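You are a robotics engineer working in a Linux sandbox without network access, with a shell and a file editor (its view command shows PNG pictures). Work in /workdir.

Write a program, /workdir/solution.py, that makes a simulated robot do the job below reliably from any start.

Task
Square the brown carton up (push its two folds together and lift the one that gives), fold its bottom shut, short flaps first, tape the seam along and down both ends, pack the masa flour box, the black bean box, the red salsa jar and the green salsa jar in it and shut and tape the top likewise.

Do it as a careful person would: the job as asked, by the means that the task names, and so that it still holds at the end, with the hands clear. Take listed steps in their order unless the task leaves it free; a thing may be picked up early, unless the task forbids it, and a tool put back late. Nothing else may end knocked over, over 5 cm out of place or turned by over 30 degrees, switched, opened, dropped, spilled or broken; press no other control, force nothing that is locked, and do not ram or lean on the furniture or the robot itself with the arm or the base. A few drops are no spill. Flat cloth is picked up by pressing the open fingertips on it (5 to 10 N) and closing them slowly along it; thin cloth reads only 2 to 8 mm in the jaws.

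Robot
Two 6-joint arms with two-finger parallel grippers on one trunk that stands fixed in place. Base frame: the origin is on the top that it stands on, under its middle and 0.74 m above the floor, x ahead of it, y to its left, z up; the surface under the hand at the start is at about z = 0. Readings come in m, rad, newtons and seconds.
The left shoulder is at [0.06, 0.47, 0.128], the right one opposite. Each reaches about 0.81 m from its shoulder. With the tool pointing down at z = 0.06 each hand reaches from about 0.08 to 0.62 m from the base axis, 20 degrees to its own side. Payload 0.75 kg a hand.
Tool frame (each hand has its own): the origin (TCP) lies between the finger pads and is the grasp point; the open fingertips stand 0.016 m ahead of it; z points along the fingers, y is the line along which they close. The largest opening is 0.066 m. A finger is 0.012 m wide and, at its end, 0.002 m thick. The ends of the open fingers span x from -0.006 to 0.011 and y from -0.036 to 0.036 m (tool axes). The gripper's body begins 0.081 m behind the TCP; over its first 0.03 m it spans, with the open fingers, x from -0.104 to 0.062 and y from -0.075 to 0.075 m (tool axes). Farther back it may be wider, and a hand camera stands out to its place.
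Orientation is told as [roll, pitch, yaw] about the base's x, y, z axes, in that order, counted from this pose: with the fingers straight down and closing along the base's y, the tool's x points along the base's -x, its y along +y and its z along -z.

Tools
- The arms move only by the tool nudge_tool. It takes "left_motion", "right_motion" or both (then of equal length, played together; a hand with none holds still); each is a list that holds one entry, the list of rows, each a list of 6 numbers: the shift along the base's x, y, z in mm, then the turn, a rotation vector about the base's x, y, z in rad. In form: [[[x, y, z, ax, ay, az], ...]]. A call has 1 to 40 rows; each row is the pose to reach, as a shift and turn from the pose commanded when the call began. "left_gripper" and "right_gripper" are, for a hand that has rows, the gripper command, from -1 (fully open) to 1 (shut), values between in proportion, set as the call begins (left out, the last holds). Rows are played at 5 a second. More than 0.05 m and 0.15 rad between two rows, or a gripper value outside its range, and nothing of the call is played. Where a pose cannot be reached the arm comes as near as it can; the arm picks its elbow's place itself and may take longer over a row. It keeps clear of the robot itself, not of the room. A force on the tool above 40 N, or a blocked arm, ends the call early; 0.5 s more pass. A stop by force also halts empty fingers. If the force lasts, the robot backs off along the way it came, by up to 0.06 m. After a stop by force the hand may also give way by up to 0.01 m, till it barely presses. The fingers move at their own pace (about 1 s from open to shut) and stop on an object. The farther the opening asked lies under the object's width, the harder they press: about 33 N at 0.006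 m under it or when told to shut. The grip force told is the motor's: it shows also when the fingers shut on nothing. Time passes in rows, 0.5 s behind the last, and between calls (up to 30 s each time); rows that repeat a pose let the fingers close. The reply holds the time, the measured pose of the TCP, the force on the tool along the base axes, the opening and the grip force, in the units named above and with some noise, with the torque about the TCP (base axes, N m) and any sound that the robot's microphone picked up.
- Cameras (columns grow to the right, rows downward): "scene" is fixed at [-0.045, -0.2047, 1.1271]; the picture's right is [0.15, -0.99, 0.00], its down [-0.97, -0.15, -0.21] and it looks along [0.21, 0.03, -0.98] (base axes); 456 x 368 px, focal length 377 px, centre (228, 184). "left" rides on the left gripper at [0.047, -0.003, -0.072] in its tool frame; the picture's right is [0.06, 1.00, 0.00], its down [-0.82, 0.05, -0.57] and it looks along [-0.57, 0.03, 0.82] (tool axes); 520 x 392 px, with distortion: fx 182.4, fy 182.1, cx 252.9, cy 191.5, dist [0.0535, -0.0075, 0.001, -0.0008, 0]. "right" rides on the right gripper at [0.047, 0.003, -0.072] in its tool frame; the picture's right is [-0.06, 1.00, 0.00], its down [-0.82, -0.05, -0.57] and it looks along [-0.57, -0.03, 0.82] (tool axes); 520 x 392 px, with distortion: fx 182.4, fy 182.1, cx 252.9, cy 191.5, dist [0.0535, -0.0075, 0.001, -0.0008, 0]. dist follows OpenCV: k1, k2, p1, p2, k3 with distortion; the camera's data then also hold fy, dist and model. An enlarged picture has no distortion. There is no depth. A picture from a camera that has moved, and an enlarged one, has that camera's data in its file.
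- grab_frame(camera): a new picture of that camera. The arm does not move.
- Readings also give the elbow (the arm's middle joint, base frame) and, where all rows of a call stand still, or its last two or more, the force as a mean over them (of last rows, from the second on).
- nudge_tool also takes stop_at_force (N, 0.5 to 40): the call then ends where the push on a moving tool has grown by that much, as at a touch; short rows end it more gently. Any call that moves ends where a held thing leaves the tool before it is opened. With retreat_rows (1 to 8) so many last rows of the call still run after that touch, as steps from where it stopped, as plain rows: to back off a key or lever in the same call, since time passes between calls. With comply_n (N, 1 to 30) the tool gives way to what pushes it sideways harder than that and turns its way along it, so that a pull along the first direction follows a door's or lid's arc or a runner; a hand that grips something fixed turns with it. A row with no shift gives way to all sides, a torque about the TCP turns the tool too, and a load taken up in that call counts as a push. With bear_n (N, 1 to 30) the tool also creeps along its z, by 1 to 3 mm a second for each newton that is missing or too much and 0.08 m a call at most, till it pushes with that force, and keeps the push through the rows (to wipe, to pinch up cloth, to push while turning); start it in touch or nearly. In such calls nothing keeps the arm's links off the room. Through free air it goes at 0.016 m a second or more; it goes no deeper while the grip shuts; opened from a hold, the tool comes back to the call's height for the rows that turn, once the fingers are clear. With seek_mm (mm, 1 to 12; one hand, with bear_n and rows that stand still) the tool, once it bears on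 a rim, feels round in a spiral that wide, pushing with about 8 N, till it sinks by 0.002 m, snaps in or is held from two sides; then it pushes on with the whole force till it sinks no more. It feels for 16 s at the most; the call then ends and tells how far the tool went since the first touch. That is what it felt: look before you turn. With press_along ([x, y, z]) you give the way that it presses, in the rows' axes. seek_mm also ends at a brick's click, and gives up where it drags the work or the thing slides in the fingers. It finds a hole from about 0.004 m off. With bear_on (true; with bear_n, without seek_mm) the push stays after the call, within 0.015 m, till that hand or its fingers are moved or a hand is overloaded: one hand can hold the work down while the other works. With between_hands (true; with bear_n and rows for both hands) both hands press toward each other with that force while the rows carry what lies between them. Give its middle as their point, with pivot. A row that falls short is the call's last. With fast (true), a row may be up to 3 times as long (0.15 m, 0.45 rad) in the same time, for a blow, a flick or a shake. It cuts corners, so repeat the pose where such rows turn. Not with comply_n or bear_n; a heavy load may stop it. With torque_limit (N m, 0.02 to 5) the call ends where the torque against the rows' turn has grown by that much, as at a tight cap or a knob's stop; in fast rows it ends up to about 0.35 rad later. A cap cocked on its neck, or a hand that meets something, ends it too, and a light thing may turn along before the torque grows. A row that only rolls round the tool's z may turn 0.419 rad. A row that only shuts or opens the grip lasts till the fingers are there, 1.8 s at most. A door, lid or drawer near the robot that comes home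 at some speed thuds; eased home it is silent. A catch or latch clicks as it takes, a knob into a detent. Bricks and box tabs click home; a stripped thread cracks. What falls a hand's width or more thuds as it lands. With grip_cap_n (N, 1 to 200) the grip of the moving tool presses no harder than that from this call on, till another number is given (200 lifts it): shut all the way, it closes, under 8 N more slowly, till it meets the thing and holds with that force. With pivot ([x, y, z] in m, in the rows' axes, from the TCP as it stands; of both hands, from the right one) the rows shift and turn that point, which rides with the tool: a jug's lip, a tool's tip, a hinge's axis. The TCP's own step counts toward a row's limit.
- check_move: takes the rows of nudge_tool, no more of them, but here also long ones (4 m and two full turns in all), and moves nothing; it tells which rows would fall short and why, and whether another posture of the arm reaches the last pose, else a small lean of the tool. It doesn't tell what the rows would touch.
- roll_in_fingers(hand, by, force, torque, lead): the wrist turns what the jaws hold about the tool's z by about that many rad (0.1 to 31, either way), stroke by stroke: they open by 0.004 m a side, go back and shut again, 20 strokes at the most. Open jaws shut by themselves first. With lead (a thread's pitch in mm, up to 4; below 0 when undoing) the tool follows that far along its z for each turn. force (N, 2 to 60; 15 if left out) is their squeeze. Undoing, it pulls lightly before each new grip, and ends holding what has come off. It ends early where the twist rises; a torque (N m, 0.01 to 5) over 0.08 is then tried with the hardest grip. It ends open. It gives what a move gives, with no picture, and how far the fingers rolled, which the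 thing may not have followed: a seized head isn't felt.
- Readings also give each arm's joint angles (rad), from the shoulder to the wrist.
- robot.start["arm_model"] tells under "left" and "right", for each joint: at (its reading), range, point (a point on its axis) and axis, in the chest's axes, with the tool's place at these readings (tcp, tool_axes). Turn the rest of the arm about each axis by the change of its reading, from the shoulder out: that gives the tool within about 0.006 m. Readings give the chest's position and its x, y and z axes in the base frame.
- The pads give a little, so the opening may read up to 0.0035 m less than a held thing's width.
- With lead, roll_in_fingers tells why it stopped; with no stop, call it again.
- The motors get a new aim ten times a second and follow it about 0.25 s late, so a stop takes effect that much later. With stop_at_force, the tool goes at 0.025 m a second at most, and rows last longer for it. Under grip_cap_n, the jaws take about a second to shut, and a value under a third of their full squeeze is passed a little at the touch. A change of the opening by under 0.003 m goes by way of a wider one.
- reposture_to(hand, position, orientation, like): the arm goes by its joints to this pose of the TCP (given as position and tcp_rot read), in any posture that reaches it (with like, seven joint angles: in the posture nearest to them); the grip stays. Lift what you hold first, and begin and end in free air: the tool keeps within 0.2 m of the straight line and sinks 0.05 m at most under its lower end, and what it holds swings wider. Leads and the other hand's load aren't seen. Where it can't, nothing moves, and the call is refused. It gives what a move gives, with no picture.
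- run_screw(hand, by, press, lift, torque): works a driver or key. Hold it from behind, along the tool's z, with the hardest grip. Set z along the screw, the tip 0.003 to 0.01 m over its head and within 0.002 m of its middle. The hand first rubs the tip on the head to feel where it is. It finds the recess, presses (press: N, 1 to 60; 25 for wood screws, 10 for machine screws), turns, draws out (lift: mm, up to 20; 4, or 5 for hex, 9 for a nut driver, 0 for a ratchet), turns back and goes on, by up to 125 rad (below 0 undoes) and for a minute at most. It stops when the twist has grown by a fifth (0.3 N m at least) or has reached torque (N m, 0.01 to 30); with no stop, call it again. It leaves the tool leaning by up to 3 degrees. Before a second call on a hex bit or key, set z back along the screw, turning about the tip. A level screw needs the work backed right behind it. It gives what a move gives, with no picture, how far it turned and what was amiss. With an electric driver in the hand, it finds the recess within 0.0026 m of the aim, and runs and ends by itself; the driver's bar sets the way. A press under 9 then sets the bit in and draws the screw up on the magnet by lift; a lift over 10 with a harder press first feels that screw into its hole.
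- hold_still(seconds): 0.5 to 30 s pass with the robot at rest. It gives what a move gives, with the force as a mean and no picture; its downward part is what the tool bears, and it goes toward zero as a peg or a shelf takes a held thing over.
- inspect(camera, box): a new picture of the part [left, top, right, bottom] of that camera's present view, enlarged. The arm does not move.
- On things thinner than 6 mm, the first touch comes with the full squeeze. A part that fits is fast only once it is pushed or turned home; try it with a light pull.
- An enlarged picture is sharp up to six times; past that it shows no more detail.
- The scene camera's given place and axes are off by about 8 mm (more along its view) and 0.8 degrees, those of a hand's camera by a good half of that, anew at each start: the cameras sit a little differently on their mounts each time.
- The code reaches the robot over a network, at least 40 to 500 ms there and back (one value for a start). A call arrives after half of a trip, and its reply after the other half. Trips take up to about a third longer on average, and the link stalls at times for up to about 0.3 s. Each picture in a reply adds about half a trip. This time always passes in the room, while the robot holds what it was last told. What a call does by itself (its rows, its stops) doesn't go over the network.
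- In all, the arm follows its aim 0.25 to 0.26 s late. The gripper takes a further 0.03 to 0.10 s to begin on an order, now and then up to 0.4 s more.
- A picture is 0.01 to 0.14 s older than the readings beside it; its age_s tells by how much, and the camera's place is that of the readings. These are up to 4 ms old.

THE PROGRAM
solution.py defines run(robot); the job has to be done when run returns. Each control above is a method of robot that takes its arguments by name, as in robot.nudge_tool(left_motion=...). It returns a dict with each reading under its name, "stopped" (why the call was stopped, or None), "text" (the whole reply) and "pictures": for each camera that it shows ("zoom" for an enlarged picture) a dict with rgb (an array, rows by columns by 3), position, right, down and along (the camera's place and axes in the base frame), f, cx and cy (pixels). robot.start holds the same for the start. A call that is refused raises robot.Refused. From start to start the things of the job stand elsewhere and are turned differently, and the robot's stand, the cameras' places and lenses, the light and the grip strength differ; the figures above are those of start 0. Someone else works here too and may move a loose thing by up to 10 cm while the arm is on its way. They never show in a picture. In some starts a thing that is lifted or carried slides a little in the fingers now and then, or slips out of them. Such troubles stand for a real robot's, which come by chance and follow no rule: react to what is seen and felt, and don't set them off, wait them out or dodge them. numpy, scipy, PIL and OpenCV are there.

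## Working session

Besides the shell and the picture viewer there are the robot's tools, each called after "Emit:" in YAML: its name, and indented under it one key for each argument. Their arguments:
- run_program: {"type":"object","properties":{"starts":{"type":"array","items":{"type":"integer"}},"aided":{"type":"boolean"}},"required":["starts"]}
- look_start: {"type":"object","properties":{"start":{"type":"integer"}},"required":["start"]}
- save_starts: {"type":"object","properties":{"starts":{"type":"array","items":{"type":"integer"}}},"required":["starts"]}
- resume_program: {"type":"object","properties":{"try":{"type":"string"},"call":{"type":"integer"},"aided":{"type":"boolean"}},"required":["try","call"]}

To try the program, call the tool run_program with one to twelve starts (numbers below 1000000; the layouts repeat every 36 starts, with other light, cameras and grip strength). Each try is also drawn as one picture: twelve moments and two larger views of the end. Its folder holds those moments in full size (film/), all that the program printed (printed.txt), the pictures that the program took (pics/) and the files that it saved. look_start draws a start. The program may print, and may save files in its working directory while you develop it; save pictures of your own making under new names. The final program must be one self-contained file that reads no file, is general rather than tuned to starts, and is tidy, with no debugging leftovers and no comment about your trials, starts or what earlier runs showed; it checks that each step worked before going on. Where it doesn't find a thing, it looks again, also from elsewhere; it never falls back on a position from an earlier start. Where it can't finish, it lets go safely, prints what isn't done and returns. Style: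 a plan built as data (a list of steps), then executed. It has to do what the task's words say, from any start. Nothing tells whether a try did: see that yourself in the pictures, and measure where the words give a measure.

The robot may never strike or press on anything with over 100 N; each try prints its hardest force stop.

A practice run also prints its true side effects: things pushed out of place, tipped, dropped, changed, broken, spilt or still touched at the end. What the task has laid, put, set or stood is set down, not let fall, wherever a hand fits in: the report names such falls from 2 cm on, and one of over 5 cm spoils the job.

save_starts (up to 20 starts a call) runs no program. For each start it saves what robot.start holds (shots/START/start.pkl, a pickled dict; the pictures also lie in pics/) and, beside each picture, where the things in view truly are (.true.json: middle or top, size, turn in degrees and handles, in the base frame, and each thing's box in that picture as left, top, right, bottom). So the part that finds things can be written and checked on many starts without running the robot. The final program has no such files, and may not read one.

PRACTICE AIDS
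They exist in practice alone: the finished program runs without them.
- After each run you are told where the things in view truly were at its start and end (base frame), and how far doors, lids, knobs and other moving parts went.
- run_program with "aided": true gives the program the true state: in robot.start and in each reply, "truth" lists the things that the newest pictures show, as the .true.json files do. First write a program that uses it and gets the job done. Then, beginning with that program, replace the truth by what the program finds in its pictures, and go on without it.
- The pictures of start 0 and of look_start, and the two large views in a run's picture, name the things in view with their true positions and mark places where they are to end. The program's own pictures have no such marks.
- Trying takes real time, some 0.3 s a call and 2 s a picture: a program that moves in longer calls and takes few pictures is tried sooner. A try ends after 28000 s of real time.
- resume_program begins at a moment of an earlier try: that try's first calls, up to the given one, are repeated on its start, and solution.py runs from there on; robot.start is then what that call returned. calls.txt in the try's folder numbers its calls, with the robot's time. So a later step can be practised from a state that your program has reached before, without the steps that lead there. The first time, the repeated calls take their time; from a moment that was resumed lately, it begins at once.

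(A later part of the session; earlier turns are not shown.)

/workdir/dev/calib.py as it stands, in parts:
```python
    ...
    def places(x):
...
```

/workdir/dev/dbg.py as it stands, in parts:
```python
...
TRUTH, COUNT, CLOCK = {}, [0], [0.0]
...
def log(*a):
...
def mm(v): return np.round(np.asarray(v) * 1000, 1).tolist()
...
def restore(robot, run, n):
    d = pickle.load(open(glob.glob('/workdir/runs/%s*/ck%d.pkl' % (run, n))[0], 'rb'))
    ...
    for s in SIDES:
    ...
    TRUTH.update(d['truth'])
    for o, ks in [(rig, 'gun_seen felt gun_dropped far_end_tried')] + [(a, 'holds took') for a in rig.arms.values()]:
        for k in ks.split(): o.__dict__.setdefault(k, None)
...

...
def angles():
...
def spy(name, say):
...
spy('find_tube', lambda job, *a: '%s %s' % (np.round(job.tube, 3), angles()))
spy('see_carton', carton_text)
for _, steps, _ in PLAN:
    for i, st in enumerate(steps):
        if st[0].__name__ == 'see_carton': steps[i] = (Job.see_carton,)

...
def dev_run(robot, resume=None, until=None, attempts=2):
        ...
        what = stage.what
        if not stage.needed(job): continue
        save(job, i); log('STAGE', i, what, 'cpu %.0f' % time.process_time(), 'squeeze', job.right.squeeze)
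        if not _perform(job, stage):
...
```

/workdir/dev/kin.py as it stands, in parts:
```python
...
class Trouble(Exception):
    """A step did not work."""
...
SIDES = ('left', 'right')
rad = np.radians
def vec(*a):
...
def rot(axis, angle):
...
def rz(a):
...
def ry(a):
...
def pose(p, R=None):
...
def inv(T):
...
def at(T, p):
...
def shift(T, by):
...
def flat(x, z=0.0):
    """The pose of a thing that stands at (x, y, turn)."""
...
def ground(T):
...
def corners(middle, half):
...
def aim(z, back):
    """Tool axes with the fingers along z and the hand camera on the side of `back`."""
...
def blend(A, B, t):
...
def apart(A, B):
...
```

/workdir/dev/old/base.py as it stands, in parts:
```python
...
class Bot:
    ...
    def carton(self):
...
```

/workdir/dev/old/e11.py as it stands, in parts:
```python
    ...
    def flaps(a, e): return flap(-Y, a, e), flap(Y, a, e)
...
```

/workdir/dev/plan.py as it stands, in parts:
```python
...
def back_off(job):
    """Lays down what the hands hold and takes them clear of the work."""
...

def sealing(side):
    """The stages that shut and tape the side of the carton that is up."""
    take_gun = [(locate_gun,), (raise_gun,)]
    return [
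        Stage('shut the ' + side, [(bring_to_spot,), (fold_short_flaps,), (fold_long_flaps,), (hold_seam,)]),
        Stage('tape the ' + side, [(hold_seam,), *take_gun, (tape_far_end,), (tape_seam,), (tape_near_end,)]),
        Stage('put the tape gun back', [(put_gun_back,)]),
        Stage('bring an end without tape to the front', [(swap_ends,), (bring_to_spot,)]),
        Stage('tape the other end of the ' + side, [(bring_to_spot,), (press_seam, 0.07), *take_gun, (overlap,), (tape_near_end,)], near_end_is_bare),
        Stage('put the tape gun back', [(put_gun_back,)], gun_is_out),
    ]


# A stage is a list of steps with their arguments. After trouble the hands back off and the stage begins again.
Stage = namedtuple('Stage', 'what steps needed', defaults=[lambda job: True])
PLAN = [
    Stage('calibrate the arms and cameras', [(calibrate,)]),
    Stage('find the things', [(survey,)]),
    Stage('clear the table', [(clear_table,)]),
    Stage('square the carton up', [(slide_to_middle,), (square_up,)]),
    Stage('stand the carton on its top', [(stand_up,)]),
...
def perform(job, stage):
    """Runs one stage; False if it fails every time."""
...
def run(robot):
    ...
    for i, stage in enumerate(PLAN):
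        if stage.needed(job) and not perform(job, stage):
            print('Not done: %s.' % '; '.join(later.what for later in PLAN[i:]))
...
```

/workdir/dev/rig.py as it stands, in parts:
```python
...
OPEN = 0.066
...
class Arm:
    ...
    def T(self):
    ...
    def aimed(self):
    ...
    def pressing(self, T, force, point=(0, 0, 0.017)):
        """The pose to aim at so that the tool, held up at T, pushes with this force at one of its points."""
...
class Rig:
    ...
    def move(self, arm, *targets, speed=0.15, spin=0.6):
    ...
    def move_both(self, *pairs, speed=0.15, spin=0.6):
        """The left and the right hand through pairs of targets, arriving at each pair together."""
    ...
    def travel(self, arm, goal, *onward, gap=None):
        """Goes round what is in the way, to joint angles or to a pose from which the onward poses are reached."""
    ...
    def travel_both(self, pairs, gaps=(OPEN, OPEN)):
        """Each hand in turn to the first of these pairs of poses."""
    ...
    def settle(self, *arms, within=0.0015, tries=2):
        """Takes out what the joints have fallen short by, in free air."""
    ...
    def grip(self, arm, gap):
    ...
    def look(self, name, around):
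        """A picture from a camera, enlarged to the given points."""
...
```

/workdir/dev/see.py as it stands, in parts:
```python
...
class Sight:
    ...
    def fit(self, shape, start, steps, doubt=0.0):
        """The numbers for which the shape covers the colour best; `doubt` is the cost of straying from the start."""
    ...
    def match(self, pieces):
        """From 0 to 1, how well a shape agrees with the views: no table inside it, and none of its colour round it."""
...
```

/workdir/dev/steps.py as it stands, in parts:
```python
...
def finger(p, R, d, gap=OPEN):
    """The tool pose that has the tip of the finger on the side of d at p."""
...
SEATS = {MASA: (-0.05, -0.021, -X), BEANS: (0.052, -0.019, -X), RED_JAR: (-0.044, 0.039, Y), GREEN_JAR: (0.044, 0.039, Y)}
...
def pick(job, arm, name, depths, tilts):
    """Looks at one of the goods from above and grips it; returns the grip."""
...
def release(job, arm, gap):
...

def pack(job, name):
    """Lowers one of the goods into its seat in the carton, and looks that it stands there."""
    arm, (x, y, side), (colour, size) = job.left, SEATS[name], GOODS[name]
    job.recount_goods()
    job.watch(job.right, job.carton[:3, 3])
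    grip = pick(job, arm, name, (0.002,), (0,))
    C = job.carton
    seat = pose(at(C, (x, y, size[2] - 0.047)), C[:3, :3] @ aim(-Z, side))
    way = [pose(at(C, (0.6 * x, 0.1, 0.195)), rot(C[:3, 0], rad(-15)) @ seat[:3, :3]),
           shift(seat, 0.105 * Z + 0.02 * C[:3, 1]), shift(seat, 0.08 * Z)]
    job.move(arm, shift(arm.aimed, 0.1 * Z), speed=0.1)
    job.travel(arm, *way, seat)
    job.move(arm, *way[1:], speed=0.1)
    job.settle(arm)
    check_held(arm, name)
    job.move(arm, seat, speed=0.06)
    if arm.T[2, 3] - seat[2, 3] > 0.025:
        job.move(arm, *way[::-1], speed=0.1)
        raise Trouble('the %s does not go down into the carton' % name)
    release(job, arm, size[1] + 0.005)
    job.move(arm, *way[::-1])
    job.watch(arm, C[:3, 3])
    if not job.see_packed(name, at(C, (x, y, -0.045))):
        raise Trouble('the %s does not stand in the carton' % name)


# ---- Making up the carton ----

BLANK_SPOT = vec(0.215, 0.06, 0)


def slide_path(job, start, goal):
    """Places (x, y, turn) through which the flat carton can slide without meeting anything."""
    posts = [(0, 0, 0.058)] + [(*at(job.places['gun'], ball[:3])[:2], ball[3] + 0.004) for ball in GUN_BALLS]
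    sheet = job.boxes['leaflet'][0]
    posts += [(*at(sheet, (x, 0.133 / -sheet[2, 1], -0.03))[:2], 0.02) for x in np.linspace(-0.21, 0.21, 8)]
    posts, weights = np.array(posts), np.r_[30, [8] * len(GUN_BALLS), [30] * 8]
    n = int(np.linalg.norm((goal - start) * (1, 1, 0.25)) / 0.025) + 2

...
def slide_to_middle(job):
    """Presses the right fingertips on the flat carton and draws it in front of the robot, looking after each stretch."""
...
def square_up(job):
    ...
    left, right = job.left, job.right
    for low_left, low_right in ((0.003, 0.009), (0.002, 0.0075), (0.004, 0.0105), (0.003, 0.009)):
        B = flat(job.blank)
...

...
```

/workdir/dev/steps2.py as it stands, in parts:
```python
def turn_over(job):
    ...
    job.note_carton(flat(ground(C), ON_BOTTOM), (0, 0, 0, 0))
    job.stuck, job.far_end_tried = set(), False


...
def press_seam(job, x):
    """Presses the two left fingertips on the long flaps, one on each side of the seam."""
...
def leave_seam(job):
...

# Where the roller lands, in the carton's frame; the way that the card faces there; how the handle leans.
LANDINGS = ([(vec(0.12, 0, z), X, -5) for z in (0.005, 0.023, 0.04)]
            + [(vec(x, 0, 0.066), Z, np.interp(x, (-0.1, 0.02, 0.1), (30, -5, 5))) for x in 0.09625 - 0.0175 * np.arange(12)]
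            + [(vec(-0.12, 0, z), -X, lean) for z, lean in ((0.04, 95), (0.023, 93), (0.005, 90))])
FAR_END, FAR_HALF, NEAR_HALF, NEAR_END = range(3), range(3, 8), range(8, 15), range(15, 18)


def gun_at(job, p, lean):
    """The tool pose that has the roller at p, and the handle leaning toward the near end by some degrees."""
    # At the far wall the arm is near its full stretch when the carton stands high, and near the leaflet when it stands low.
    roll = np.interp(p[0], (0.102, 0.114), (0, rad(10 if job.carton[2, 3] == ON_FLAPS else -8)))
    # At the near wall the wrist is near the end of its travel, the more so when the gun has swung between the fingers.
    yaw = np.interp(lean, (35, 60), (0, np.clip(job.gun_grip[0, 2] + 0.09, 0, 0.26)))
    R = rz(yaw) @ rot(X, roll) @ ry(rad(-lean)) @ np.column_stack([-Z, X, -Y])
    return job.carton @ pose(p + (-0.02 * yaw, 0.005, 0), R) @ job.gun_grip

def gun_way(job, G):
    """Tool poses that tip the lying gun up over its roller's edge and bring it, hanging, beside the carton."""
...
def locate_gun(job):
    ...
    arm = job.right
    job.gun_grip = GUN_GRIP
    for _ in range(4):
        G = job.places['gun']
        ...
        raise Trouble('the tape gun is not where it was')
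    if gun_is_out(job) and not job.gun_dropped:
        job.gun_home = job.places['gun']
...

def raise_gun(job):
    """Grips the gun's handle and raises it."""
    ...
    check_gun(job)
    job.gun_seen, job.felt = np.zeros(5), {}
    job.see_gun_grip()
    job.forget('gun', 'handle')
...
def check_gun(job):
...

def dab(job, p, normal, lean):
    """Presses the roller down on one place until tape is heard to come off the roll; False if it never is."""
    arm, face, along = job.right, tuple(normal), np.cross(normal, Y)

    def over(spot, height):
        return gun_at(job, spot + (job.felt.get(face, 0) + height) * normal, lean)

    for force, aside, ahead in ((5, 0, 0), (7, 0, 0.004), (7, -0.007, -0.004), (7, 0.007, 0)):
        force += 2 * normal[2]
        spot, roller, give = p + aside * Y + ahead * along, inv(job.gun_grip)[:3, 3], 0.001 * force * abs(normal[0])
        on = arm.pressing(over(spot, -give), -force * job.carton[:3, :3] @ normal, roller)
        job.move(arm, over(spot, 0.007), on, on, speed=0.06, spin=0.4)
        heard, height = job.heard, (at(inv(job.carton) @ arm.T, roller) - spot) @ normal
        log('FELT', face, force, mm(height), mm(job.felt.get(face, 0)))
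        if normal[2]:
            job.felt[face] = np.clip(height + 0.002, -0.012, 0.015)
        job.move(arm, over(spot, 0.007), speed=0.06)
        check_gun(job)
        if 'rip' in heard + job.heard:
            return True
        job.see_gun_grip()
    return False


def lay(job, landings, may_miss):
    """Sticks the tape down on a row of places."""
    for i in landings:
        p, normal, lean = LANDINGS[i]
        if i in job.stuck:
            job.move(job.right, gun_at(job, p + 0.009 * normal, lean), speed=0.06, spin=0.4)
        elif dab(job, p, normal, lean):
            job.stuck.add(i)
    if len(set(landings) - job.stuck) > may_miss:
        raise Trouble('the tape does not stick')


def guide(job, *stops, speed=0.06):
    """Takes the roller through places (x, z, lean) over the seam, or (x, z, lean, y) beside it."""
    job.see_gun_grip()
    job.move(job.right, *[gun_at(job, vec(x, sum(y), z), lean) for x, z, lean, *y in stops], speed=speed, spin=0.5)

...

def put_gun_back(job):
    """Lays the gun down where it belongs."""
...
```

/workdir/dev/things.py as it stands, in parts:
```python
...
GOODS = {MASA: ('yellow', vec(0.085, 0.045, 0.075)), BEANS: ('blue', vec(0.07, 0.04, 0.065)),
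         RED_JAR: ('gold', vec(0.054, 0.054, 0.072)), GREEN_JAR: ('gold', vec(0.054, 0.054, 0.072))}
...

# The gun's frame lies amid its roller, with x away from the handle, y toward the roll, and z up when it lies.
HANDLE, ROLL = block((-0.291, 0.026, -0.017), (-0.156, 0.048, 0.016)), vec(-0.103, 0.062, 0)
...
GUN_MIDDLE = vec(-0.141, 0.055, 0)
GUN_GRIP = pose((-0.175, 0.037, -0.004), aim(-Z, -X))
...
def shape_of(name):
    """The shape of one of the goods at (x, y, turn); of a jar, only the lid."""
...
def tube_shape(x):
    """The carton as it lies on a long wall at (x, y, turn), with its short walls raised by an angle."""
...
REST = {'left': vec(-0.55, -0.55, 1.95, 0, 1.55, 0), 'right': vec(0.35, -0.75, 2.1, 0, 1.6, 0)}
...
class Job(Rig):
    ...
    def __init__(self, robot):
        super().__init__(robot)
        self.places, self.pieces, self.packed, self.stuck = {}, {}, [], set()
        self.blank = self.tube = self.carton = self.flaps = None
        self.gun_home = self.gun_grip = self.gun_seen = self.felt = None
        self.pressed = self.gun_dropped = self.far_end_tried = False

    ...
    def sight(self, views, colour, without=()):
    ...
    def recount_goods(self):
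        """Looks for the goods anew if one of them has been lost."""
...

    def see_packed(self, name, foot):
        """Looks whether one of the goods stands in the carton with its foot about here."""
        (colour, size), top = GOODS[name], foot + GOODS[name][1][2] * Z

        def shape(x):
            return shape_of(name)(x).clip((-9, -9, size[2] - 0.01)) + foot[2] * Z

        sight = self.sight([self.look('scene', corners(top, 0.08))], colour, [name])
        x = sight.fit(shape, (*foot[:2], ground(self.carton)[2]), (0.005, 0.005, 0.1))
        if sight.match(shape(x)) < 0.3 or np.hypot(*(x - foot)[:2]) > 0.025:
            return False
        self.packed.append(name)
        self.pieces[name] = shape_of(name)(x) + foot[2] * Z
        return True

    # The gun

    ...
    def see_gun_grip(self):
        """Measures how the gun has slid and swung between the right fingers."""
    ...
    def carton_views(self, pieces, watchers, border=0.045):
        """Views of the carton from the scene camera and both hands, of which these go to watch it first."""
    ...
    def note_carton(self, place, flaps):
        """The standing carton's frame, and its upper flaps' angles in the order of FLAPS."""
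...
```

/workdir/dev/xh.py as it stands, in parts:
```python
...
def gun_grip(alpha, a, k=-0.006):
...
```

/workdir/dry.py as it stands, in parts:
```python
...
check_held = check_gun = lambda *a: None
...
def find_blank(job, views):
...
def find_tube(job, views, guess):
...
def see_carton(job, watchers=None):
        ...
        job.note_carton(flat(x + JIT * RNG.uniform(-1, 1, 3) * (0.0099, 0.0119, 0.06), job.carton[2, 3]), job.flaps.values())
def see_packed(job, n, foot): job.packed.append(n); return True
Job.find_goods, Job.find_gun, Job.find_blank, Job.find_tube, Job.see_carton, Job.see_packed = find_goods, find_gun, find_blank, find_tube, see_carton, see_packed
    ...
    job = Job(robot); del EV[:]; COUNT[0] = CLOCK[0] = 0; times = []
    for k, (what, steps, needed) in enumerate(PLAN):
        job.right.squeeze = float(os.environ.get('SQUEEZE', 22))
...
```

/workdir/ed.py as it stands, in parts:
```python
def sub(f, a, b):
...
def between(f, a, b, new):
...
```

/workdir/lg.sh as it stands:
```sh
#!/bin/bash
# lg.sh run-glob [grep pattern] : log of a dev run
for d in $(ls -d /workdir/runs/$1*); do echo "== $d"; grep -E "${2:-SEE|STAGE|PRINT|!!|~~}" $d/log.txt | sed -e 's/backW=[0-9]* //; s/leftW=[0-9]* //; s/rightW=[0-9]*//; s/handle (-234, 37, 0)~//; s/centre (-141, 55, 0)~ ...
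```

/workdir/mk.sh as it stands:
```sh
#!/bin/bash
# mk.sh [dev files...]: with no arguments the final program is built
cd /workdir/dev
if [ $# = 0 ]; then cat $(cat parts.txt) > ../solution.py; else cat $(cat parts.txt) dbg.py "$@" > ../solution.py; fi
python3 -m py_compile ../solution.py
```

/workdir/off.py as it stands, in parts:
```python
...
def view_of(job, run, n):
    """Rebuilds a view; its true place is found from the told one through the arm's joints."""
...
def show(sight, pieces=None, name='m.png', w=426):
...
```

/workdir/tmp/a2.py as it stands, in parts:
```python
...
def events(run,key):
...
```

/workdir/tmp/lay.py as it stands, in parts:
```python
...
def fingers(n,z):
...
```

```bash
cd /workdir && for d in runs/080_*; do echo $d $(stat -c %y $d/ck0.pkl | cut -c12-19) $(stat -c %y $d/log.txt | cut -c12-19) $(stat -c %y $d/film.png | cut -c12-19); done; for s in 9 2 1 12; do ./lg.sh 080_start$s 'see_packed' 160; done; for r in 079_start6 079_start9 079_start12 079_start17 080_start9 080_start12 080_start1 080_start2; do echo $r; grep -B2 -E 'square_up/move R' runs/$r*/log.txt | grep -A1 'square_up/move_both' | grep -v '^--' | sed -e 's/dev_run\///; s/  */ /g; s/, /,/g; s/square_up\///' | cut -c1-165; done
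```

```text
runs/080_start1 07:07:59 07:23:35 00:00:00
runs/080_start12 07:07:58 07:24:54 00:00:00
runs/080_start2 07:07:58 07:20:08 00:00:00
runs/080_start9 07:07:59 07:21:41 00:00:00
== /workdir/runs/080_start9
[484 1062s] SEE see_packed True [0.67] cpu 0.1 masa flour box true off [3.3,-0.6,0.0] tilt 0
[501 1096s] SEE see_packed True [0.48] cpu 0.1 black bean box true off [3.4,-2.5,0.0] tilt 0
[518 1129s] SEE see_packed False [0.18] cpu 0.1 red salsa jar true off [3.1,-2.5,-0.5] tilt 0
== /workdir/runs/080_start2
[475 900s] SEE see_packed True [0.73] cpu 0.1 masa flour box true off [0.9,-0.6,0.0] tilt 0
[490 926s] SEE see_packed True [0.89] cpu 0.1 black bean box true off [1.3,-0.4,0.0] tilt 0
[506 953s] SEE see_packed False [0.0] cpu 0.1 red salsa jar true off [3.1,0.8,-0.5] tilt 0
== /workdir/runs/080_start1
[454 852s] SEE see_packed True [0.88] cpu 0.1 masa flour box true off [3.4,-1.8,0.0] tilt 0
[468 878s] SEE see_packed True [1.0] cpu 0.1 black bean box true off [3.4,-2.5,0.0] tilt 0
[483 900s] SEE see_packed True [0.98] cpu 0.1 red salsa jar true off [4.1,-1.7,-0.5] tilt 0
[499 925s] SEE see_packed True [0.94] cpu 0.1 green salsa jar true off [2.4,-4.4,-0.5] tilt 0
== /workdir/runs/080_start12
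[429 832s] SEE see_packed True [0.97] cpu 0.1 masa flour box true off [4.5,0.6,0.0] tilt 0
[444 858s] SEE see_packed True [1.0] cpu 0.1 black bean box true off [3.4,0.8,0.0] tilt 0
[460 885s] SEE see_packed True [0.99] cpu 0.1 red salsa jar true off [0.4,5.1,-0.5] tilt 0
[475 909s] SEE see_packed True [0.96] cpu 0.1 green salsa jar true off [4.7,-1.0,-0.5] tilt 0
== /workdir/runs/080_start12
[429 832s] SEE see_packed True [0.97] cpu 0.1 masa flour box true off [4.5,0.6,0.0] tilt 0
[444 858s] SEE see_packed True [1.0] cpu 0.1 black bean box true off [3.4,0.8,0.0] tilt 0
[460 885s] SEE see_packed True [0.99] cpu 0.1 red salsa jar true off [0.4,5.1,-0.5] tilt 0
[475 909s] SEE see_packed True [0.96] cpu 0.1 green salsa jar true off [4.7,-1.0,-0.5] tilt 0
079_start6
[212 416s] move_both L [0.23,0.248,0.018] err [1.3,3.6,-1.0] F [-4.0,8.9,3.2] gap 12.9 R [0.211,-0.097,0.039] err [-0.0,-4.9,-1.4] F [-2.8,-10.7,1.0] gap 66.2
[213 422s] move R [0.226,0.059,0.186] err [6.9,0.2,37.5] F [-5.9,-20.6,20.3] gap 66.0
079_start9
[146 287s] move_both L [0.244,0.246,0.02] err [1.9,3.6,0.6] F [-6.5,12.3,8.4] gap 12.5 R [0.201,-0.096,0.039] err [-0.6,-3.9,0.4] F [-3.7,-12.6,4.1] gap 66.0
[147 293s] move R [0.228,0.058,0.184] err [8.6,0.2,37.2] F [-4.7,-20.2,18.6] gap 66.1
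079_start12
[145 242s] move_both L [0.221,0.245,0.017] err [1.4,1.9,-1.6] F [-4.8,9.1,7.9] gap 12.9 R [0.22,-0.097,0.041] err [1.2,-2.7,1.0] F [-1.4,-9.3,1.6] gap 65.8
[146 248s] move R [0.228,0.059,0.185] err [9.0,1.8,37.1] F [-2.2,-15.6,19.0] gap 65.5
[268 437s] move_both L [0.27,0.256,0.018] err [-0.3,0.5,-0.9] F [-5.1,3.9,1.2] gap 12.4 R [0.193,-0.074,0.039] err [-0.3,-0.9,-1.0] F [-1.4,-6.1,0.5] gap 66.2
[269 444s] move R [0.23,0.071,0.153] err [2.4,-3.6,5.8] F [-4.0,-17.7,4.2] gap 66.2
079_start17
[145 238s] move_both L [0.234,0.228,0.016] err [1.7,2.7,-1.2] F [-5.6,8.6,3.3] gap 11.7 R [0.197,-0.115,0.035] err [1.1,-5.6,-3.5] F [-1.3,-9.3,1.2] gap 66.0
[146 241s] move R [0.211,-0.097,0.113] err [-1.7,-138.0,-32.7] F [1.1,3.1,1.5] gap 66.0 !! ['stopped in row 16 (right hand): the force on the tool passed its limit a
[170 280s] move_both L [0.243,0.233,0.016] err [1.7,3.6,-1.4] F [-6.1,10.1,4.6] gap 13.1 R [0.208,-0.11,0.038] err [0.0,-3.8,-0.7] F [-3.7,-11.5,3.1] gap 66.2
[171 287s] move R [0.231,0.046,0.183] err [7.8,1.8,36.8] F [-3.1,-18.6,19.8] gap 65.0
080_start9
[145 287s] move_both L [0.244,0.25,0.017] err [1.3,3.3,-1.7] F [-5.4,8.6,4.2] gap 12.3 R [0.198,-0.092,0.036] err [-0.5,-4.4,-3.5] F [-3.1,-11.8,1.7] gap 66.1
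[146 291s] move R [0.211,-0.076,0.113] err [-7.3,-138.0,-34.2] F [1.6,3.5,1.8] gap 66.1 !! ['stopped in row 15 (right hand): the force on the tool passed its limit a
[168 336s] move_both L [0.25,0.253,0.019] err [0.6,3.1,0.3] F [-5.9,9.6,6.5] gap 12.6 R [0.209,-0.09,0.036] err [0.4,-4.7,-2.7] F [-3.9,-12.4,1.0] gap 66.1
[169 343s] move R [0.235,0.066,0.183] err [8.1,1.4,36.5] F [-5.4,-21.5,18.3] gap 66.0
080_start12
[126 214s] move_both L [0.242,0.217,0.02] err [2.0,1.4,0.7] F [-4.5,9.1,4.1] gap 12.8 R [0.188,-0.12,0.039] err [-0.1,-2.4,-0.8] F [-3.0,-8.8,1.5] gap 66.1
[127 220s] move R [0.22,0.034,0.185] err [8.4,2.9,36.8] F [-3.9,-18.9,19.7] gap 65.7
080_start1
runs/080_start1/log.txt-[142 230s] move_both L [0.224,0.247,0.018] err [2.0,2.9,0.1] F [-6.3,15.4,10.7] gap 12.1 R [0.211,-0.098,0.035] err [-2.3,-5.4,-3.6] F [-4.3,
runs/080_start1/log.txt:[143 233s] move R [0.227,-0.088,0.105] err [9.5,-146.1,-40.9] F [3.2,4.7,0.5] gap 66.2 !! ['stopped in row 14 (right hand): the force on the 
runs/080_start1/log.txt-[167 272s] move_both L [0.225,0.248,0.019] err [1.4,3.5,0.6] F [-6.6,16.1,10.8] gap 12.2 R [0.23,-0.097,0.038] err [1.2,-4.8,-1.0] F [-4.9,-1
runs/080_start1/log.txt:[168 278s] move R [0.237,0.058,0.184] err [10.3,-0.2,37.4] F [-4.9,-21.0,19.9] gap 65.8
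runs/080_start12/log.txt-[126 214s] move_both L [0.242,0.217,0.02] err [2.0,1.4,0.7] F [-4.5,9.1,4.1] gap 12.8 R [0.188,-0.12,0.039] err [-0.1,-2.4,-0.8] F [-3.0,-8.
runs/080_start12/log.txt:[127 220s] move R [0.22,0.034,0.185] err [8.4,2.9,36.8] F [-3.9,-18.9,19.7] gap 65.7
080_start2
[157 261s] move_both L [0.213,0.247,0.018] err [-0.1,4.5,-1.1] F [-6.0,12.9,6.7] gap 12.5 R [0.225,-0.098,0.038] err [2.2,-3.9,-1.3] F [-5.2,-15.2,7.0] gap 65.9
[158 268s] move R [0.23,0.057,0.184] err [11.8,-0.2,36.8] F [-4.3,-21.7,20.3] gap 65.8
```

```bash
cd /workdir && ls runs/080_start9/ck*.pkl | tr '\n' ' '; grep STAGE runs/080_start9/log.txt | head -5; cat > dev/go.py <<'E'


def run(robot):
    job, _ = restore(robot, '080_start9', CK)
    left, right = job.left, job.right
    slide_to_middle(job)
    for low_left, low_right in ((0.003, 0.006), (0.003, 0.0075), (0.003, 0.0135), (0.003, 0.012), (0.003, 0.009), (0.003, 0.0105), (0.003, 0.006)):
      try:
        B = flat(job.blank)
        f, s = B[:3, 0], B[:3, 1]
        turns = [aim(d * np.cos(rad(dip)) - Z * np.sin(rad(dip)), -f) for d, dip in ((-s, 45), (s, 60))]
        errors = np.zeros(2)
        at_left = lambda y, z: finger(at(B, (0, y, z + errors[0])), turns[0], s, 0.012)
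        at_right = lambda y, z: finger(at(B, (0, y, z + errors[1])), turns[1], -s)
        on_arc = lambda angle, radius: at_right(-0.03 - radius * np.cos(rad(angle)), 0.0037 + radius * np.sin(rad(angle)))
        outside = lambda z: (at_left(0.195, z), at_right(-0.195, z))
        def say(w):
            job.look('scene', corners(vec(0.23, 0, 0.1), 0.3))
            log('EXP', low_right, w, *['%s %s F %s' % (a.side[0], mm(a.T[:3, 3] - a.aimed[:3, 3])[1:], a.force[1:]) for a in (left, right)], angles())
        job.travel_both([outside(0.04), outside(0)], (0.012, OPEN))
        job.move_both(outside(0.008), speed=0.08)
        job.settle(left, right)
        job.move_both([arm.pressing(T, -7 * Z) for arm, T in zip((left, right), outside(-0.002))], speed=0.03)
        errors += [arm.T[2, 3] - T[2, 3] for arm, T in zip((left, right), outside(0.0007))]
        job.move_both(outside(0.008), (at_left(0.19, low_left), at_right(-0.19, low_right)), speed=0.03)
        job.settle(left, right, within=0.0007, tries=3); say('set %s' % mm(errors))
        job.move_both((at_left(0.176, low_left), at_right(-0.175, low_right)), speed=0.03); say('squeezed')
        arc = [on_arc(a, 0.145) for a in (8, 14, 20, 26, 31)]
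        job.move(right, *arc[:3], speed=0.05); say(20)
        job.move(right, *arc[3:], speed=0.05); say(31)
        job.move(right, *arc[::-1], at_right(-0.18, 0.009), speed=0.06)
        job.move_both(outside(0.012), outside(0.06), speed=0.06)
      except Trouble as e:
        log('EXP', str(e)[:80]); back_off(job)
      job.find_blank(job.carton_views(job.pieces['carton'], job.arms.values()))
E
ck=$(grep 'STAGE 3' runs/080_start9/log.txt | sed 's/^\[//; s/ .*//'); echo $ck; sed -i "s/CK/$ck/" dev/go.py; ./mk.sh go.py
cat > tmp/a3.py <<'E'
__name__='x'; exec(open('/workdir/tmp/a2.py').read())
rows=[]
for run in ('080_start9','080_start2'):
    ev=events(run,'SEE see_packed'); row=[]
    cks=sorted(int(f.split('ck')[-1][:-4]) for f in glob.glob('/workdir/runs/%s/ck*.pkl'%run))
    for (c,m,l),name in zip(ev,GOODS):
        job,_=restore(None,run,max(k for k in cks if k<c)); v=view_of(job,run,m[c])
        s=job.sight([v],GOODS[name][0],[name]); foot=at(job.carton,(*SEATS[name][:2],-0.045))
        show(s,shape_of(name)((*foot[:2],ground(job.carton)[2])).clip((-9,-9,GOODS[name][1][2]-0.01))+foot[2]*Z,w=270); row.append(cv2.imread('/workdir/tmp/m.png'))
    rows+=row
cv2.imwrite('/workdir/tmp/m.png',np.hstack(rows))
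E
python3 tmp/a3.py
```

```text
runs/080_start9/ck0.pkl runs/080_start9/ck176.pkl runs/080_start9/ck190.pkl runs/080_start9/ck203.pkl runs/080_start9/ck251.pkl runs/080_start9/ck339.pkl runs/080_start9/ck346.pkl runs/080_start9/ck379.pkl runs/080_start9/ck40.pkl runs/080_start9/ck416.pkl runs/080_start9/ck423.pkl runs/080_start9/ck439.pkl runs/080_start9/ck469.pkl runs/080_start9/ck484.pkl runs/080_start9/ck49.pkl runs/080_start9/ck501.pkl runs/080_start9/ck98.pkl [0 0s] STAGE 0 calibrate the arms and cameras cpu 0 squeeze 0.0
[40 73s] STAGE 1 find the things cpu 16 squeeze 0.1
[49 99s] STAGE 2 clear the table cpu 18 squeeze 0.0
[98 190s] STAGE 3 square the carton up cpu 20 squeeze 0.1
[176 358s] STAGE 4 stand the carton on its top cpu 28 squeeze 0.1
98Traceback (most recent call last):
  File "/workdir/tmp/a3.py", line 7, in <module>
    job,_=restore(None,run,max(k for k in cks if k<c)); v=view_of(job,run,m[c])
                                                          ~~~~~~~^^^^^^^^^^^^^^
  File "<string>", line 22, in view_of
TypeError: cannot unpack non-iterable NoneType object
```

View /workdir/tmp/m.png

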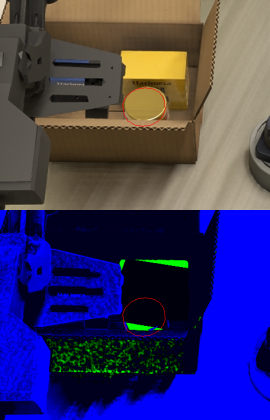

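Emit:
resume_program:
  try: "080_start9"
  call: 98
  aided: true

```text
start 9: the program ran to its end; ended at 542 s after 198 calls; force stops 0; side effects: none; picture: runs/081_start9/film.png
truly, at the start (base frame, m): brown carton middle [0.085, -0.29, 0.002], turned -105.0 degrees; masa flour box middle [0.312, -0.094, 0.038], turned 106.0 degrees; brown carton inside top [0.042, -0.279, 0.079], turned -105.0 degrees; black bean box middle [0.226, -0.063, 0.033], turned 106.0 degrees; red salsa jar middle [0.272, 0.205, 0.036], turned -78.0 degrees; green salsa jar middle [0.127, 0.03, 0.036], turned -82.0 degrees; red tape gun middle [0.293, -0.318, 0.029], turned -87.0 degrees; brown carton back top flap middle [0.133, -0.458, 0.011], turned to 0.0 degrees (shut 90.0, open 0.0); carton leaflet middle [0.525, -0.193, 0.133], turned -99.0 degrees; brown carton front top flap middle [0.171, -0.313, 0.002], turned to 0.0 degrees (shut 90.0, open 0.0); brown carton left top flap middle [0.175, -0.283, 0.008], turned to 0.0 degrees (shut 90.0, open 0.0); brown carton back wall middle [0.047, -0.435, 0.011], turned to 178.0 degrees (shut 90.0, open 0.0)
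truly, at the end (base frame, m): masa flour box middle [0.426, 0.349, 0.038], turned 162.0 degrees; brown carton inside top [0.2, 0.111, 0.079], turned -101.0 degrees; black bean box middle [0.443, 0.446, 0.033], turned 177.0 degrees; red salsa jar middle [0.407, 0.642, 0.036], turned 4.0 degrees; green salsa jar middle [0.438, 0.547, 0.036], turned 15.0 degrees; brown carton left bottom flap middle [0.166, 0.149, 0.019], turned to 0.0 degrees (shut 90.0, open 0.0); brown carton back wall middle [0.216, -0.043, 0.033], turned to 169.6 degrees (shut 90.0, open 0.0); brown carton back bottom flap middle [0.129, -0.026, 0.033], turned to 0.0 degrees (shut 90.0, open 0.0); brown carton left wall middle [0.25, 0.133, 0.019], turned to 10.4 degrees (shut 90.0, open 0.0); brown carton right bottom flap middle [0.127, -0.058, 0.015], turned to -0.0 degrees (shut 90.0, open 0.0); brown carton back top flap middle [0.303, -0.059, 0.033], turned to -0.1 degrees (shut 90.0, open 0.0); brown carton front bottom flap middle [0.156, 0.119, 0.002], turned to 0.1 degrees (shut 90.0, open 0.0); brown carton right top flap middle [0.293, -0.09, 0.016], turned to 0.4 degrees (shut 90.0, open 0.0); brown carton left top flap middle [0.333, 0.117, 0.019], turned to 0.2 degrees (shut 90.0, open 0.0); brown carton front top flap middle [0.331, 0.086, 0.002], turned to 0.1 degrees (shut 90.0, open 0.0); red tape gun middle [0.307, -0.321, 0.029], turned -101.0 degrees
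truly, parts that move: brown carton back top flap turns from 90 (shut) to 0 (open) degrees: 0 at the start, -0.2 to 0 on the way, -0.1 at the end; brown carton front top flap turns from 90 (shut) to 0 (open) degrees: 0 at the start, 0 to 0.1 on the way, 0.1 at the end; brown carton left top flap turns from 90 (shut) to 0 (open) degrees: 0 at the start, 0 to 0.2 on the way, 0.2 at the end; brown carton back wall turns from 90 (shut) to 0 (open) degrees: 178 at the start, 151.2 to 178 on the way, 169.6 at the end; brown carton left wall turns from 90 (shut) to 0 (open) degrees: 2 at the start, 2 to 28.8 on the way, 10.4 at the end; brown carton back bottom flap turns from 90 (shut) to 0 (open) degrees: 0 at the start, 0 to 0 on the way, 0 at the end; brown carton front bottom flap turns from 90 (shut) to 0 (open) degrees: 0 at the start, 0 to 0.1 on the way, 0.1 at the end; brown carton left bottom flap turns from 90 (shut) to 0 (open) degrees: 0 at the start, 0 to 0 on the way, 0 at the end
```

```bash
cd /workdir && ./lg.sh 081 'EXP|find_blank' 190; ./lg.sh 080_start9 'find_gun|see_gun ' 150 | head -4
```

```text
== /workdir/runs/081_start9
[99 0s] SEE find_blank True [0.95] cpu 0.2 [0.062,-0.365,-0.237] TRUE [0.066,-0.362,-0.252]
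[108 206s] SEE find_blank True [0.97] cpu 0.4 [0.107,-0.252,-0.199] TRUE [0.11,-0.248,-0.221]
[121 233s] SEE find_blank True [0.98] cpu 0.8 [0.209,-0.053,-0.35] TRUE [0.21,-0.052,-0.369]
[134 260s] SEE find_blank True [0.98] cpu 1.0 [0.217,0.068,-0.207] TRUE [0.219,0.067,-0.223]
[144 279s] EXP 0.006 set [-0.8,-1.7] l [0.5,-0.2] F [0. 2.2] r [-0.3,-0.1] F [ 7.4 -2.7] leftW=2
[146 282s] EXP 0.006 squeezed l [2.1,-0.0] F [7.2 5.1] r [-4.8,-2.9] F [-10.2 0.8] leftW=2
[148 284s] EXP 0.006 20 l [1.8,-0.0] F [9.7 6.6] r [-9.4,-8.0] F [-12.1 -5.9] leftW=2
[150 287s] EXP 0.006 31 l [2.4,0.0] F [6.7 3.5] r [-6.3,-1.8] F [-3.8 -4.8] leftW=2
[157 300s] SEE find_blank True [0.98] cpu 0.9 [0.218,0.064,-0.211] TRUE [0.221,0.063,-0.233]
[168 321s] EXP 0.0075 set [-1.3,-1.7] l [-0.3,0.1] F [ 0.2 -5.1] r [0.2,0.0] F [-4.3 1.7] leftW=2
[170 323s] EXP 0.0075 squeezed l [2.5,0.9] F [8.9 5.9] r [-4.6,-2.3] F [-13.2 3.8] leftW=2
[172 326s] EXP 0.0075 20 l [2.6,1.0] F [8.7 6.2] r [-9.7,-8.3] F [-12.3 -5.1] leftW=2
[174 328s] EXP 0.0075 31 l [4.0,0.6] F [12.8 7.1] r [-16.4,-13.0] F [-21.5 -3.9] leftW=2
[181 341s] SEE find_blank True [0.98] cpu 0.8 [0.22,0.06,-0.213] TRUE [0.222,0.06,-0.233]
[192 361s] EXP 0.0135 set [-1.1,-1.8] l [0.4,-0.1] F [-1.2 -4. ] r [-1.0,-1.2] F [-5.7 1.3] leftW=2
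[194 363s] EXP 0.0135 squeezed l [1.7,0.6] F [10. 7.2] r [-5.0,-3.7] F [-13.3 1.8] leftW=2
[196 366s] EXP 0.0135 20 l [1.6,0.5] F [10.6 7.3] r [-10.4,-8.3] F [-11.7 -5. ] leftW=5
[198 368s] EXP 0.0135 31 l [1.6,0.4] F [10.8 6. ] r [-9.1,-5.7] F [-13.4 -2.5] leftW=27
[205 382s] SEE find_blank True [0.98] cpu 0.7 [0.222,0.054,-0.212] TRUE [0.223,0.057,-0.223]
[215 401s] EXP 0.012 set [-1.1,-1.5] l [-0.7,2.1] F [ 0.2 -6.8] r [1.2,1.2] F [-0.4 0.1] leftW=3
[217 403s] EXP 0.012 squeezed l [1.7,2.2] F [9.1 4.1] r [-4.7,-3.0] F [-11.3 1. ] leftW=2
[219 406s] EXP 0.012 20 l [2.0,1.1] F [7.6 1.1] r [-5.8,-3.7] F [-5.4 -6. ] leftW=18
[221 408s] EXP 0.012 31 l [2.0,1.1] F [7.1 2.1] r [-6.5,-3.1] F [-9.3 -2.9] leftW=29
[228 421s] SEE find_blank True [0.98] cpu 0.6 [0.222,0.05,-0.204] TRUE [0.224,0.052,-0.221]
[238 440s] EXP 0.009 set [-1.2,-1.4] l [-0.8,-0.0] F [2.4 1.3] r [0.4,0.6] F [ 6.4 -2.2] leftW=4
[240 443s] EXP 0.009 squeezed l [1.8,0.4] F [7.4 4.3] r [-3.2,-1.6] F [-9.3 0.2] leftW=5
[242 445s] EXP 0.009 20 l [1.4,0.4] F [6.1 3.1] r [-3.9,-2.3] F [-4.5 -5.3] leftW=20
[244 448s] EXP 0.009 31 l [1.5,0.4] F [8.2 5.7] r [-7.5,-3.4] F [-7.3 -4.2] leftW=27
[251 461s] SEE find_blank True [0.96] cpu 0.6 [0.224,0.041,-0.19] TRUE [0.225,0.048,-0.221]
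[262 481s] EXP 0.0105 set [-1.4,-1.8] l [0.5,-0.3] F [1.1 2.1] r [-1.2,-1.0] F [-0.8 2.4] leftW=9
[264 484s] EXP 0.0105 squeezed l [1.3,0.8] F [5.7 3. ] r [0.4,-0.0] F [-6.7 1.2] leftW=8
[266 486s] EXP 0.0105 20 l [0.2,1.0] F [5.6 3. ] r [-1.6,-2.9] F [-4.4 -6.1] leftW=17
[268 489s] EXP 0.0105 31 l [0.1,1.0] F [5.3 1.4] r [-0.7,0.0] F [-1.5 -4.4] leftW=18
[275 502s] SEE find_blank True [0.96] cpu 0.9 [0.225,0.033,-0.178] TRUE [0.226,0.039,-0.211]
[283 519s] EXP 0.006 set [-1.1,-1.5] l [0.3,-0.2] F [-3.1 -3.9] r [-0.2,-0.1] F [-5.9 2. ] leftW=10
[285 521s] EXP 0.006 squeezed l [0.9,0.3] F [7.1 5.5] r [0.2,-1.7] F [-6.8 0. ] leftW=10
[287 524s] EXP 0.006 20 l [0.3,0.4] F [6.4 4.7] r [-2.5,-0.4] F [-3. -5.3] leftW=15
[289 526s] EXP 0.006 31 l [0.2,0.4] F [4.3 4.1] r [-2.8,-3.2] F [-3. -5.5] leftW=18
[296 540s] SEE find_blank True [0.95] cpu 0.9 [0.228,0.024,-0.16] TRUE [0.23,0.03,-0.192]
== /workdir/runs/080_start9
[49 99s] SEE find_gun True [0.93,0.78] cpu 0.7 [0.246,-0.464,-1.516] err at grip [2.2,0.3,0.0] 0.2
[253 563s] SEE see_gun True [0.92,0.84] cpu 0.1 [0.229,-0.451,-1.679] err at grip [1.0,-3.5,0.0] 0.8
[255 565s] SEE see_gun True [0.93,0.87] cpu 0.1 [0.231,-0.447,-1.675] err at grip [-3.1,-2.6,0.0] 1.0
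```

```bash
cd /workdir && cp -r dev tmp/dev_0805 && cat > tmp/p.py <<'E'
import sys; sys.path.insert(0,'/workdir')
from ed import *
# squaring
sub('steps.py', "    for low_left, low_right in ((0.003, 0.009), (0.002, 0.0075), (0.004, 0.0105), (0.003, 0.009)):", "    for height in (0.0115, 0.013, 0.01, 0.0115):")
sub('steps.py', "(at_left(0.19, low_left), at_right(-0.19, low_right))", "(at_left(0.19, 0.003), at_right(-0.19, height))")
between('steps.py', "        job.move_both((at_left(0.176, low_left)", "        job.move_both(outside(0.012), outside(0.06)", '''        job.move_both((at_left(0.176, 0.003), at_right(-0.175, height)), speed=0.03)
        arc = [on_arc(angle, 0.145) for angle in (8, 14, 20, 26, 31)]
        job.move(right, *arc, speed=0.05)
        # A fold that does not give holds the finger back.
        if (right.aimed - right.T)[:3, 3] @ s < 0.014:
            arc += [on_arc(*a) for a in ((38, 0.145), (45, 0.145), (60, 0.144), (70, 0.141), (80, 0.136), (88, 0.124), (93, 0.118))]
            job.move(right, *arc[5:], speed=0.05)
            guess = vec(*at(B, 0.075 * Y)[:2], job.blank[2], np.pi / 2)
            if job.find_tube(job.carton_views(tube_shape(guess), []) + [job.look(side, tube_shape(guess)) for side in SIDES], guess):
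                break
        job.move(right, *arc[::-1], at_right(-0.18, height), speed=0.06)
''')
# packing
between('things.py', "    def see_packed(", "    # The gun", '''    def see_packed(self, name, foot):
        """Looks from the left hand whether one of the goods stands in the carton with its foot about here."""
        (colour, size), top = GOODS[name], foot + GOODS[name][1][2] * Z

        def shape(x):
            return shape_of(name)(x).clip((-9, -9, size[2] - 0.003)) + foot[2] * Z

        sight = self.sight([self.look('left', corners(top, vec(0.07, 0.07, 0)))], colour, [name])
        x = sight.fit(shape, (*foot[:2], ground(self.carton)[2]), (0.005, 0.005, 0.1), 0.05)
        if sight.match(shape(x)) < 0.3 or np.hypot(*(x - foot)[:2]) > 0.025:
            return False
        self.packed.append(name)
        self.pieces[name] = shape(x)
        return True

''')
between('steps.py', "def pack(", "# ---- Making up the carton", '''def pack(job, name):
    """Lowers one of the goods into its seat in the carton, and looks that it stands there."""
    arm, (x, y, side), size, C = job.left, SEATS[name], GOODS[name][1], job.carton
    foot = at(C, (x, y, -0.045))
    seat = pose(foot + (size[2] - 0.002) * Z, C[:3, :3] @ aim(-Z, side))
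    way = [pose(at(C, (0.6 * x, 0.1, 0.195)), rot(C[:3, 0], rad(-15)) @ seat[:3, :3]),
           shift(seat, 0.105 * Z + 0.02 * C[:3, 1]), shift(seat, 0.08 * Z)]

    def is_in():
        job.move(arm, way[1])
        found = job.see_packed(name, foot)
        job.move(arm, way[0])
        return found

    if name not in job.pieces:
        job.travel(arm, *way, gap=OPEN)
        if is_in():
            return
    job.recount_goods()
    job.travel(job.right, REST['right'])
    pick(job, arm, name, (0.002,), (0,))
    job.move(arm, shift(arm.aimed, 0.1 * Z), speed=0.1)
    job.travel(arm, *way, seat)
    job.move(arm, *way[1:], speed=0.1)
    job.settle(arm)
    check_held(arm, name)
    job.move(arm, seat, speed=0.06)
    if arm.T[2, 3] - seat[2, 3] > 0.025:
        job.move(arm, *way[::-1], speed=0.1)
        raise Trouble('the %s does not go down into the carton' % name)
    release(job, arm, size[1] + 0.005)
    job.move(arm, way[2])
    job.grip(arm, OPEN)
    if not is_in():
        raise Trouble('the %s does not stand in the carton' % name)


''')
# taping
between('steps2.py', "# Where the roller lands", "def gun_way(", '''# Where the roller lands, in the carton's frame; the way that the card faces there; how the handle leans.
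SEAM = [(vec(x, 0, 0.066), Z, np.interp(x, (-0.1, 0.02, 0.1), (30, -5, 5))) for x in 0.09625 - 0.0175 * np.arange(12)]
WALL = [(vec(-0.123, 0, z), -X, lean) for z, lean in ((0.04, 95), (0.023, 93), (0.005, 90))]


def gun_at(job, p, lean):
    """The tool pose that has the roller at p, and the handle leaning toward the near end by some degrees."""
    # At the near wall the wrist is near the end of its travel, the more so when the gun has swung between the fingers.
    yaw = np.interp(lean, (35, 60), (0, np.clip(job.gun_grip[0, 2] + 0.09, 0, 0.26)))
    R = rz(yaw) @ ry(rad(-lean)) @ np.column_stack([-Z, X, -Y])
    return job.carton @ pose(p + (-0.02 * yaw, 0.005, 0), R) @ shift(job.gun_grip, -job.felt * X)


''')
sub('steps2.py', "    job.gun_grip = GUN_GRIP\n", "    job.gun_grip, job.gun_seen, job.felt = GUN_GRIP, np.zeros(5), 0.0\n")
sub('steps2.py', "    job.gun_seen, job.felt = np.zeros(5), {}\n", "")
between('steps2.py', "def dab(", "def put_gun_back(", '''def dab(job, p, normal, lean):
    """Presses the roller down on one place until tape is heard to come off the roll; False if it never is."""
    arm, along = job.right, np.cross(normal, Y)
    for force, aside, ahead in ((7, 0, 0), (9, 0, 0.004), (10, -0.007, -0.004), (10, 0.007, 0)):
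        spot, roller, facing = p + aside * Y + ahead * along, inv(job.gun_grip)[:3, 3], job.carton[:3, :3] @ normal
        touch = gun_at(job, spot, lean)
        on = arm.pressing(touch, -force * facing, roller)
        job.move(arm, shift(touch, 0.007 * facing), on, on, speed=0.06, spin=0.4)
        # Where the roller is held up tells how much longer the gun is than it looks.
        heard, early = job.heard, (at(arm.T, roller) - at(touch, roller)) @ facing + 0.002
        job.felt = np.clip(job.felt + early, -0.012, 0.018)
        job.move(arm, gun_at(job, spot + 0.007 * normal, lean), speed=0.06)
        check_gun(job)
        if 'rip' in heard + job.heard:
            return True
        job.see_gun_grip()
    return False


def lay(job, landings):
    """Sticks the tape down on a row of places, of which one may be missed."""
    misses = 0
    for landing in landings:
        misses += not dab(job, *landing)
        if misses > 1:
            raise Trouble('the tape does not stick')


def guide(job, *stops, speed=0.06):
    """Takes the roller through places (x, z, lean) over the seam, or (x, z, lean, y) beside it."""
    job.see_gun_grip()
    job.move(job.right, *[gun_at(job, vec(x, sum(y), z), lean) for x, z, lean, *y in stops], speed=speed, spin=0.5)


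def tape_seam(job):
    """Lays a strip along the seam; the left hand makes way and then holds the carton behind the gun."""
    guide(job, (0.06, 0.085, 0, -0.13), (0.096, 0.085, 5, -0.03), speed=0.1)
    guide(job, (0.096, 0.08, 5))
    lay(job, SEAM[:5])
    leave_seam(job)
    job.see_gun_grip()
    lay(job, SEAM[5:])
    press_seam(job, 0.06)


def overlap(job):
    """Starts a second strip on the end of the first."""
    guide(job, (-0.08, 0.085, 25, -0.13), (-0.08, 0.082, 25), speed=0.1)
    job.see_gun_grip()
    lay(job, SEAM[-2:])


def tape_near_end(job):
    """Takes the strip down the near wall, tears it off, and looks that it holds."""
    guide(job, (-0.1, 0.075, 35), (-0.129, 0.073, 60), (-0.131, 0.045, 95))
    lay(job, WALL)
    guide(job, (-0.135, 0.005, 75), (-0.145, 0.003, 30), (-0.16, 0.003, 15), (-0.16, 0.05, 15, -0.12))
    if 'snap' not in job.heard:
        raise Trouble('the tape was not heard to part')
    guide(job, (-0.1, 0.06, 10, -0.15), speed=0.1)
    leave_seam(job)
    job.see_carton([job.left])
    if min(job.flaps.values()) < 70:
        raise Trouble('the tape does not hold the flaps')


def swap_ends(job):
    """Counts the far end as the near one, so that the carton has half a turn to go to its spot."""
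    job.note_carton(job.carton @ pose(0, rz(np.pi)), job.flaps.values())


''')
sub('steps2.py', "    job.stuck, job.far_end_tried = set(), False\n", "")
between('steps2.py', "    if gun_is_out(job) and not job.gun_dropped:", "def raise_gun(", '''    # A gun that somebody has moved belongs where it now lies; a short way may also be the flat carton's doing.
    if gun_is_out(job) and not job.gun_dropped:
        job.gun_home = blend(job.gun_home, job.places['gun'], 0.5 if gun_is_out(job) and not gun_is_out(job, 2) else 1)


def gun_is_out(job, slack=1):
    distance, angle = apart(job.places['gun'] @ pose(GUN_MIDDLE), job.gun_home @ pose(GUN_MIDDLE))
    return distance > 0.03 * slack or angle > rad(20) * slack


''')
sub('steps2.py', "0.5 if gun_is_out(job) and not gun_is_out(job, 2) else 1", "1 if gun_is_out(job, 2) else 0.5")
sub('things.py', "self.places, self.pieces, self.packed, self.stuck = {}, {}, [], set()", "self.places, self.pieces, self.packed = {}, {}, []")
sub('things.py', "self.pressed = self.gun_dropped = self.far_end_tried = False", "self.pressed = self.gun_dropped = False")
between('plan.py', "def sealing(", "PLAN = [", '''def sealing(side):
    """The stages that shut and tape the side of the carton that is up; each end is taped while it faces the robot."""
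    take_gun = [(locate_gun,), (raise_gun,)]
    return [
        Stage('shut the ' + side, [(bring_to_spot,), (fold_short_flaps,), (fold_long_flaps,), (hold_seam,)]),
        Stage('tape the %s seam and one end' % side, [(hold_seam,), *take_gun, (tape_seam,), (tape_near_end,)]),
        Stage('put the tape gun back', [(put_gun_back,), (swap_ends,)]),
        Stage('tape the other end of the ' + side, [(bring_to_spot,), (press_seam, 0.07), *take_gun, (overlap,), (tape_near_end,)]),
        Stage('put the tape gun back', [(put_gun_back,)]),
    ]


# A stage is a list of steps with their arguments. After trouble the hands back off and the stage begins again.
Stage = namedtuple('Stage', 'what steps')
''')
sub('plan.py', "        if stage.needed(job) and not perform(job, stage):", "        if not perform(job, stage):")
sub('dbg.py', "        if not stage.needed(job): continue\n", "")
sub('dbg.py', "for _, steps, _ in PLAN:", "for _, steps in PLAN:")
sub('dbg.py', "'gun_seen felt gun_dropped far_end_tried'", "'gun_seen felt gun_dropped'")
sub('dbg.py', "spy('see_carton', carton_text)", """spy('see_carton', carton_text)
_dab = dab
def dab(job, p, normal, lean):
    n = COUNT[0]; r = _dab(job, p, normal, lean); log('DAB', 'top' if normal[2] else 'wall', r, COUNT[0] - n, mm(job.felt)); return r""")
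E
python3 tmp/p.py; sed -i 's/for k, (what, steps, needed) in enumerate(PLAN):/for k, (what, steps) in enumerate(PLAN):/; /if not needed(job): continue/d' dry.py
cat > dev/go.py <<'E'


def run(robot):
    dev_run(robot, attempts=3)
E
(JIT=1.25 ./dry.py 0 1 2 3 > tmp/d1.txt 2>&1 &  JIT=1.25 SWING=0.1 ./dry.py 9 10 11 12 > tmp/d2.txt 2>&1; wait); cut -c1-600 tmp/d1.txt tmp/d2.txt
```

```text
0 calls 502 time 1313 5:crease_short_flaps/move:r:JUMP=0.53
1 calls 498 time 1286 5:crease_short_flaps/move:r:JUMP=0.46
2 calls 518 time 1355 12:spread/move:r:pole=-5
3 calls 498 time 1277 11:travel_both/trav:r:handle=-15 11:turn_over/move:r:handle=-17 20:guide/move:r:pole=2
[0, 59, 71, 171, 263, 292, 319, 433, 531, 544, 688, 701, 737, 797, 829, 863, 900, 942, 1014, 1112, 1126, 1257, 1270]
9 calls 518 time 1335 9:travel_both/trav:r:handle=4 9:turn_by_walls/move:r:handle=2 11:turn_over/move:r:handle=-4
10 calls 521 time 1349 5:crease_short_flaps/move:r:JUMP=0.54
11 calls 510 time 1333 
12 calls 497 time 1298 4:stand_up/move:r:handle=2 5:crease_short_flaps/move:r:JUMP=0.46
[0, 59, 71, 145, 244, 276, 304, 415, 514, 527, 671, 685, 721, 784, 815, 848, 887, 928, 1036, 1134, 1147, 1279, 1292]
```

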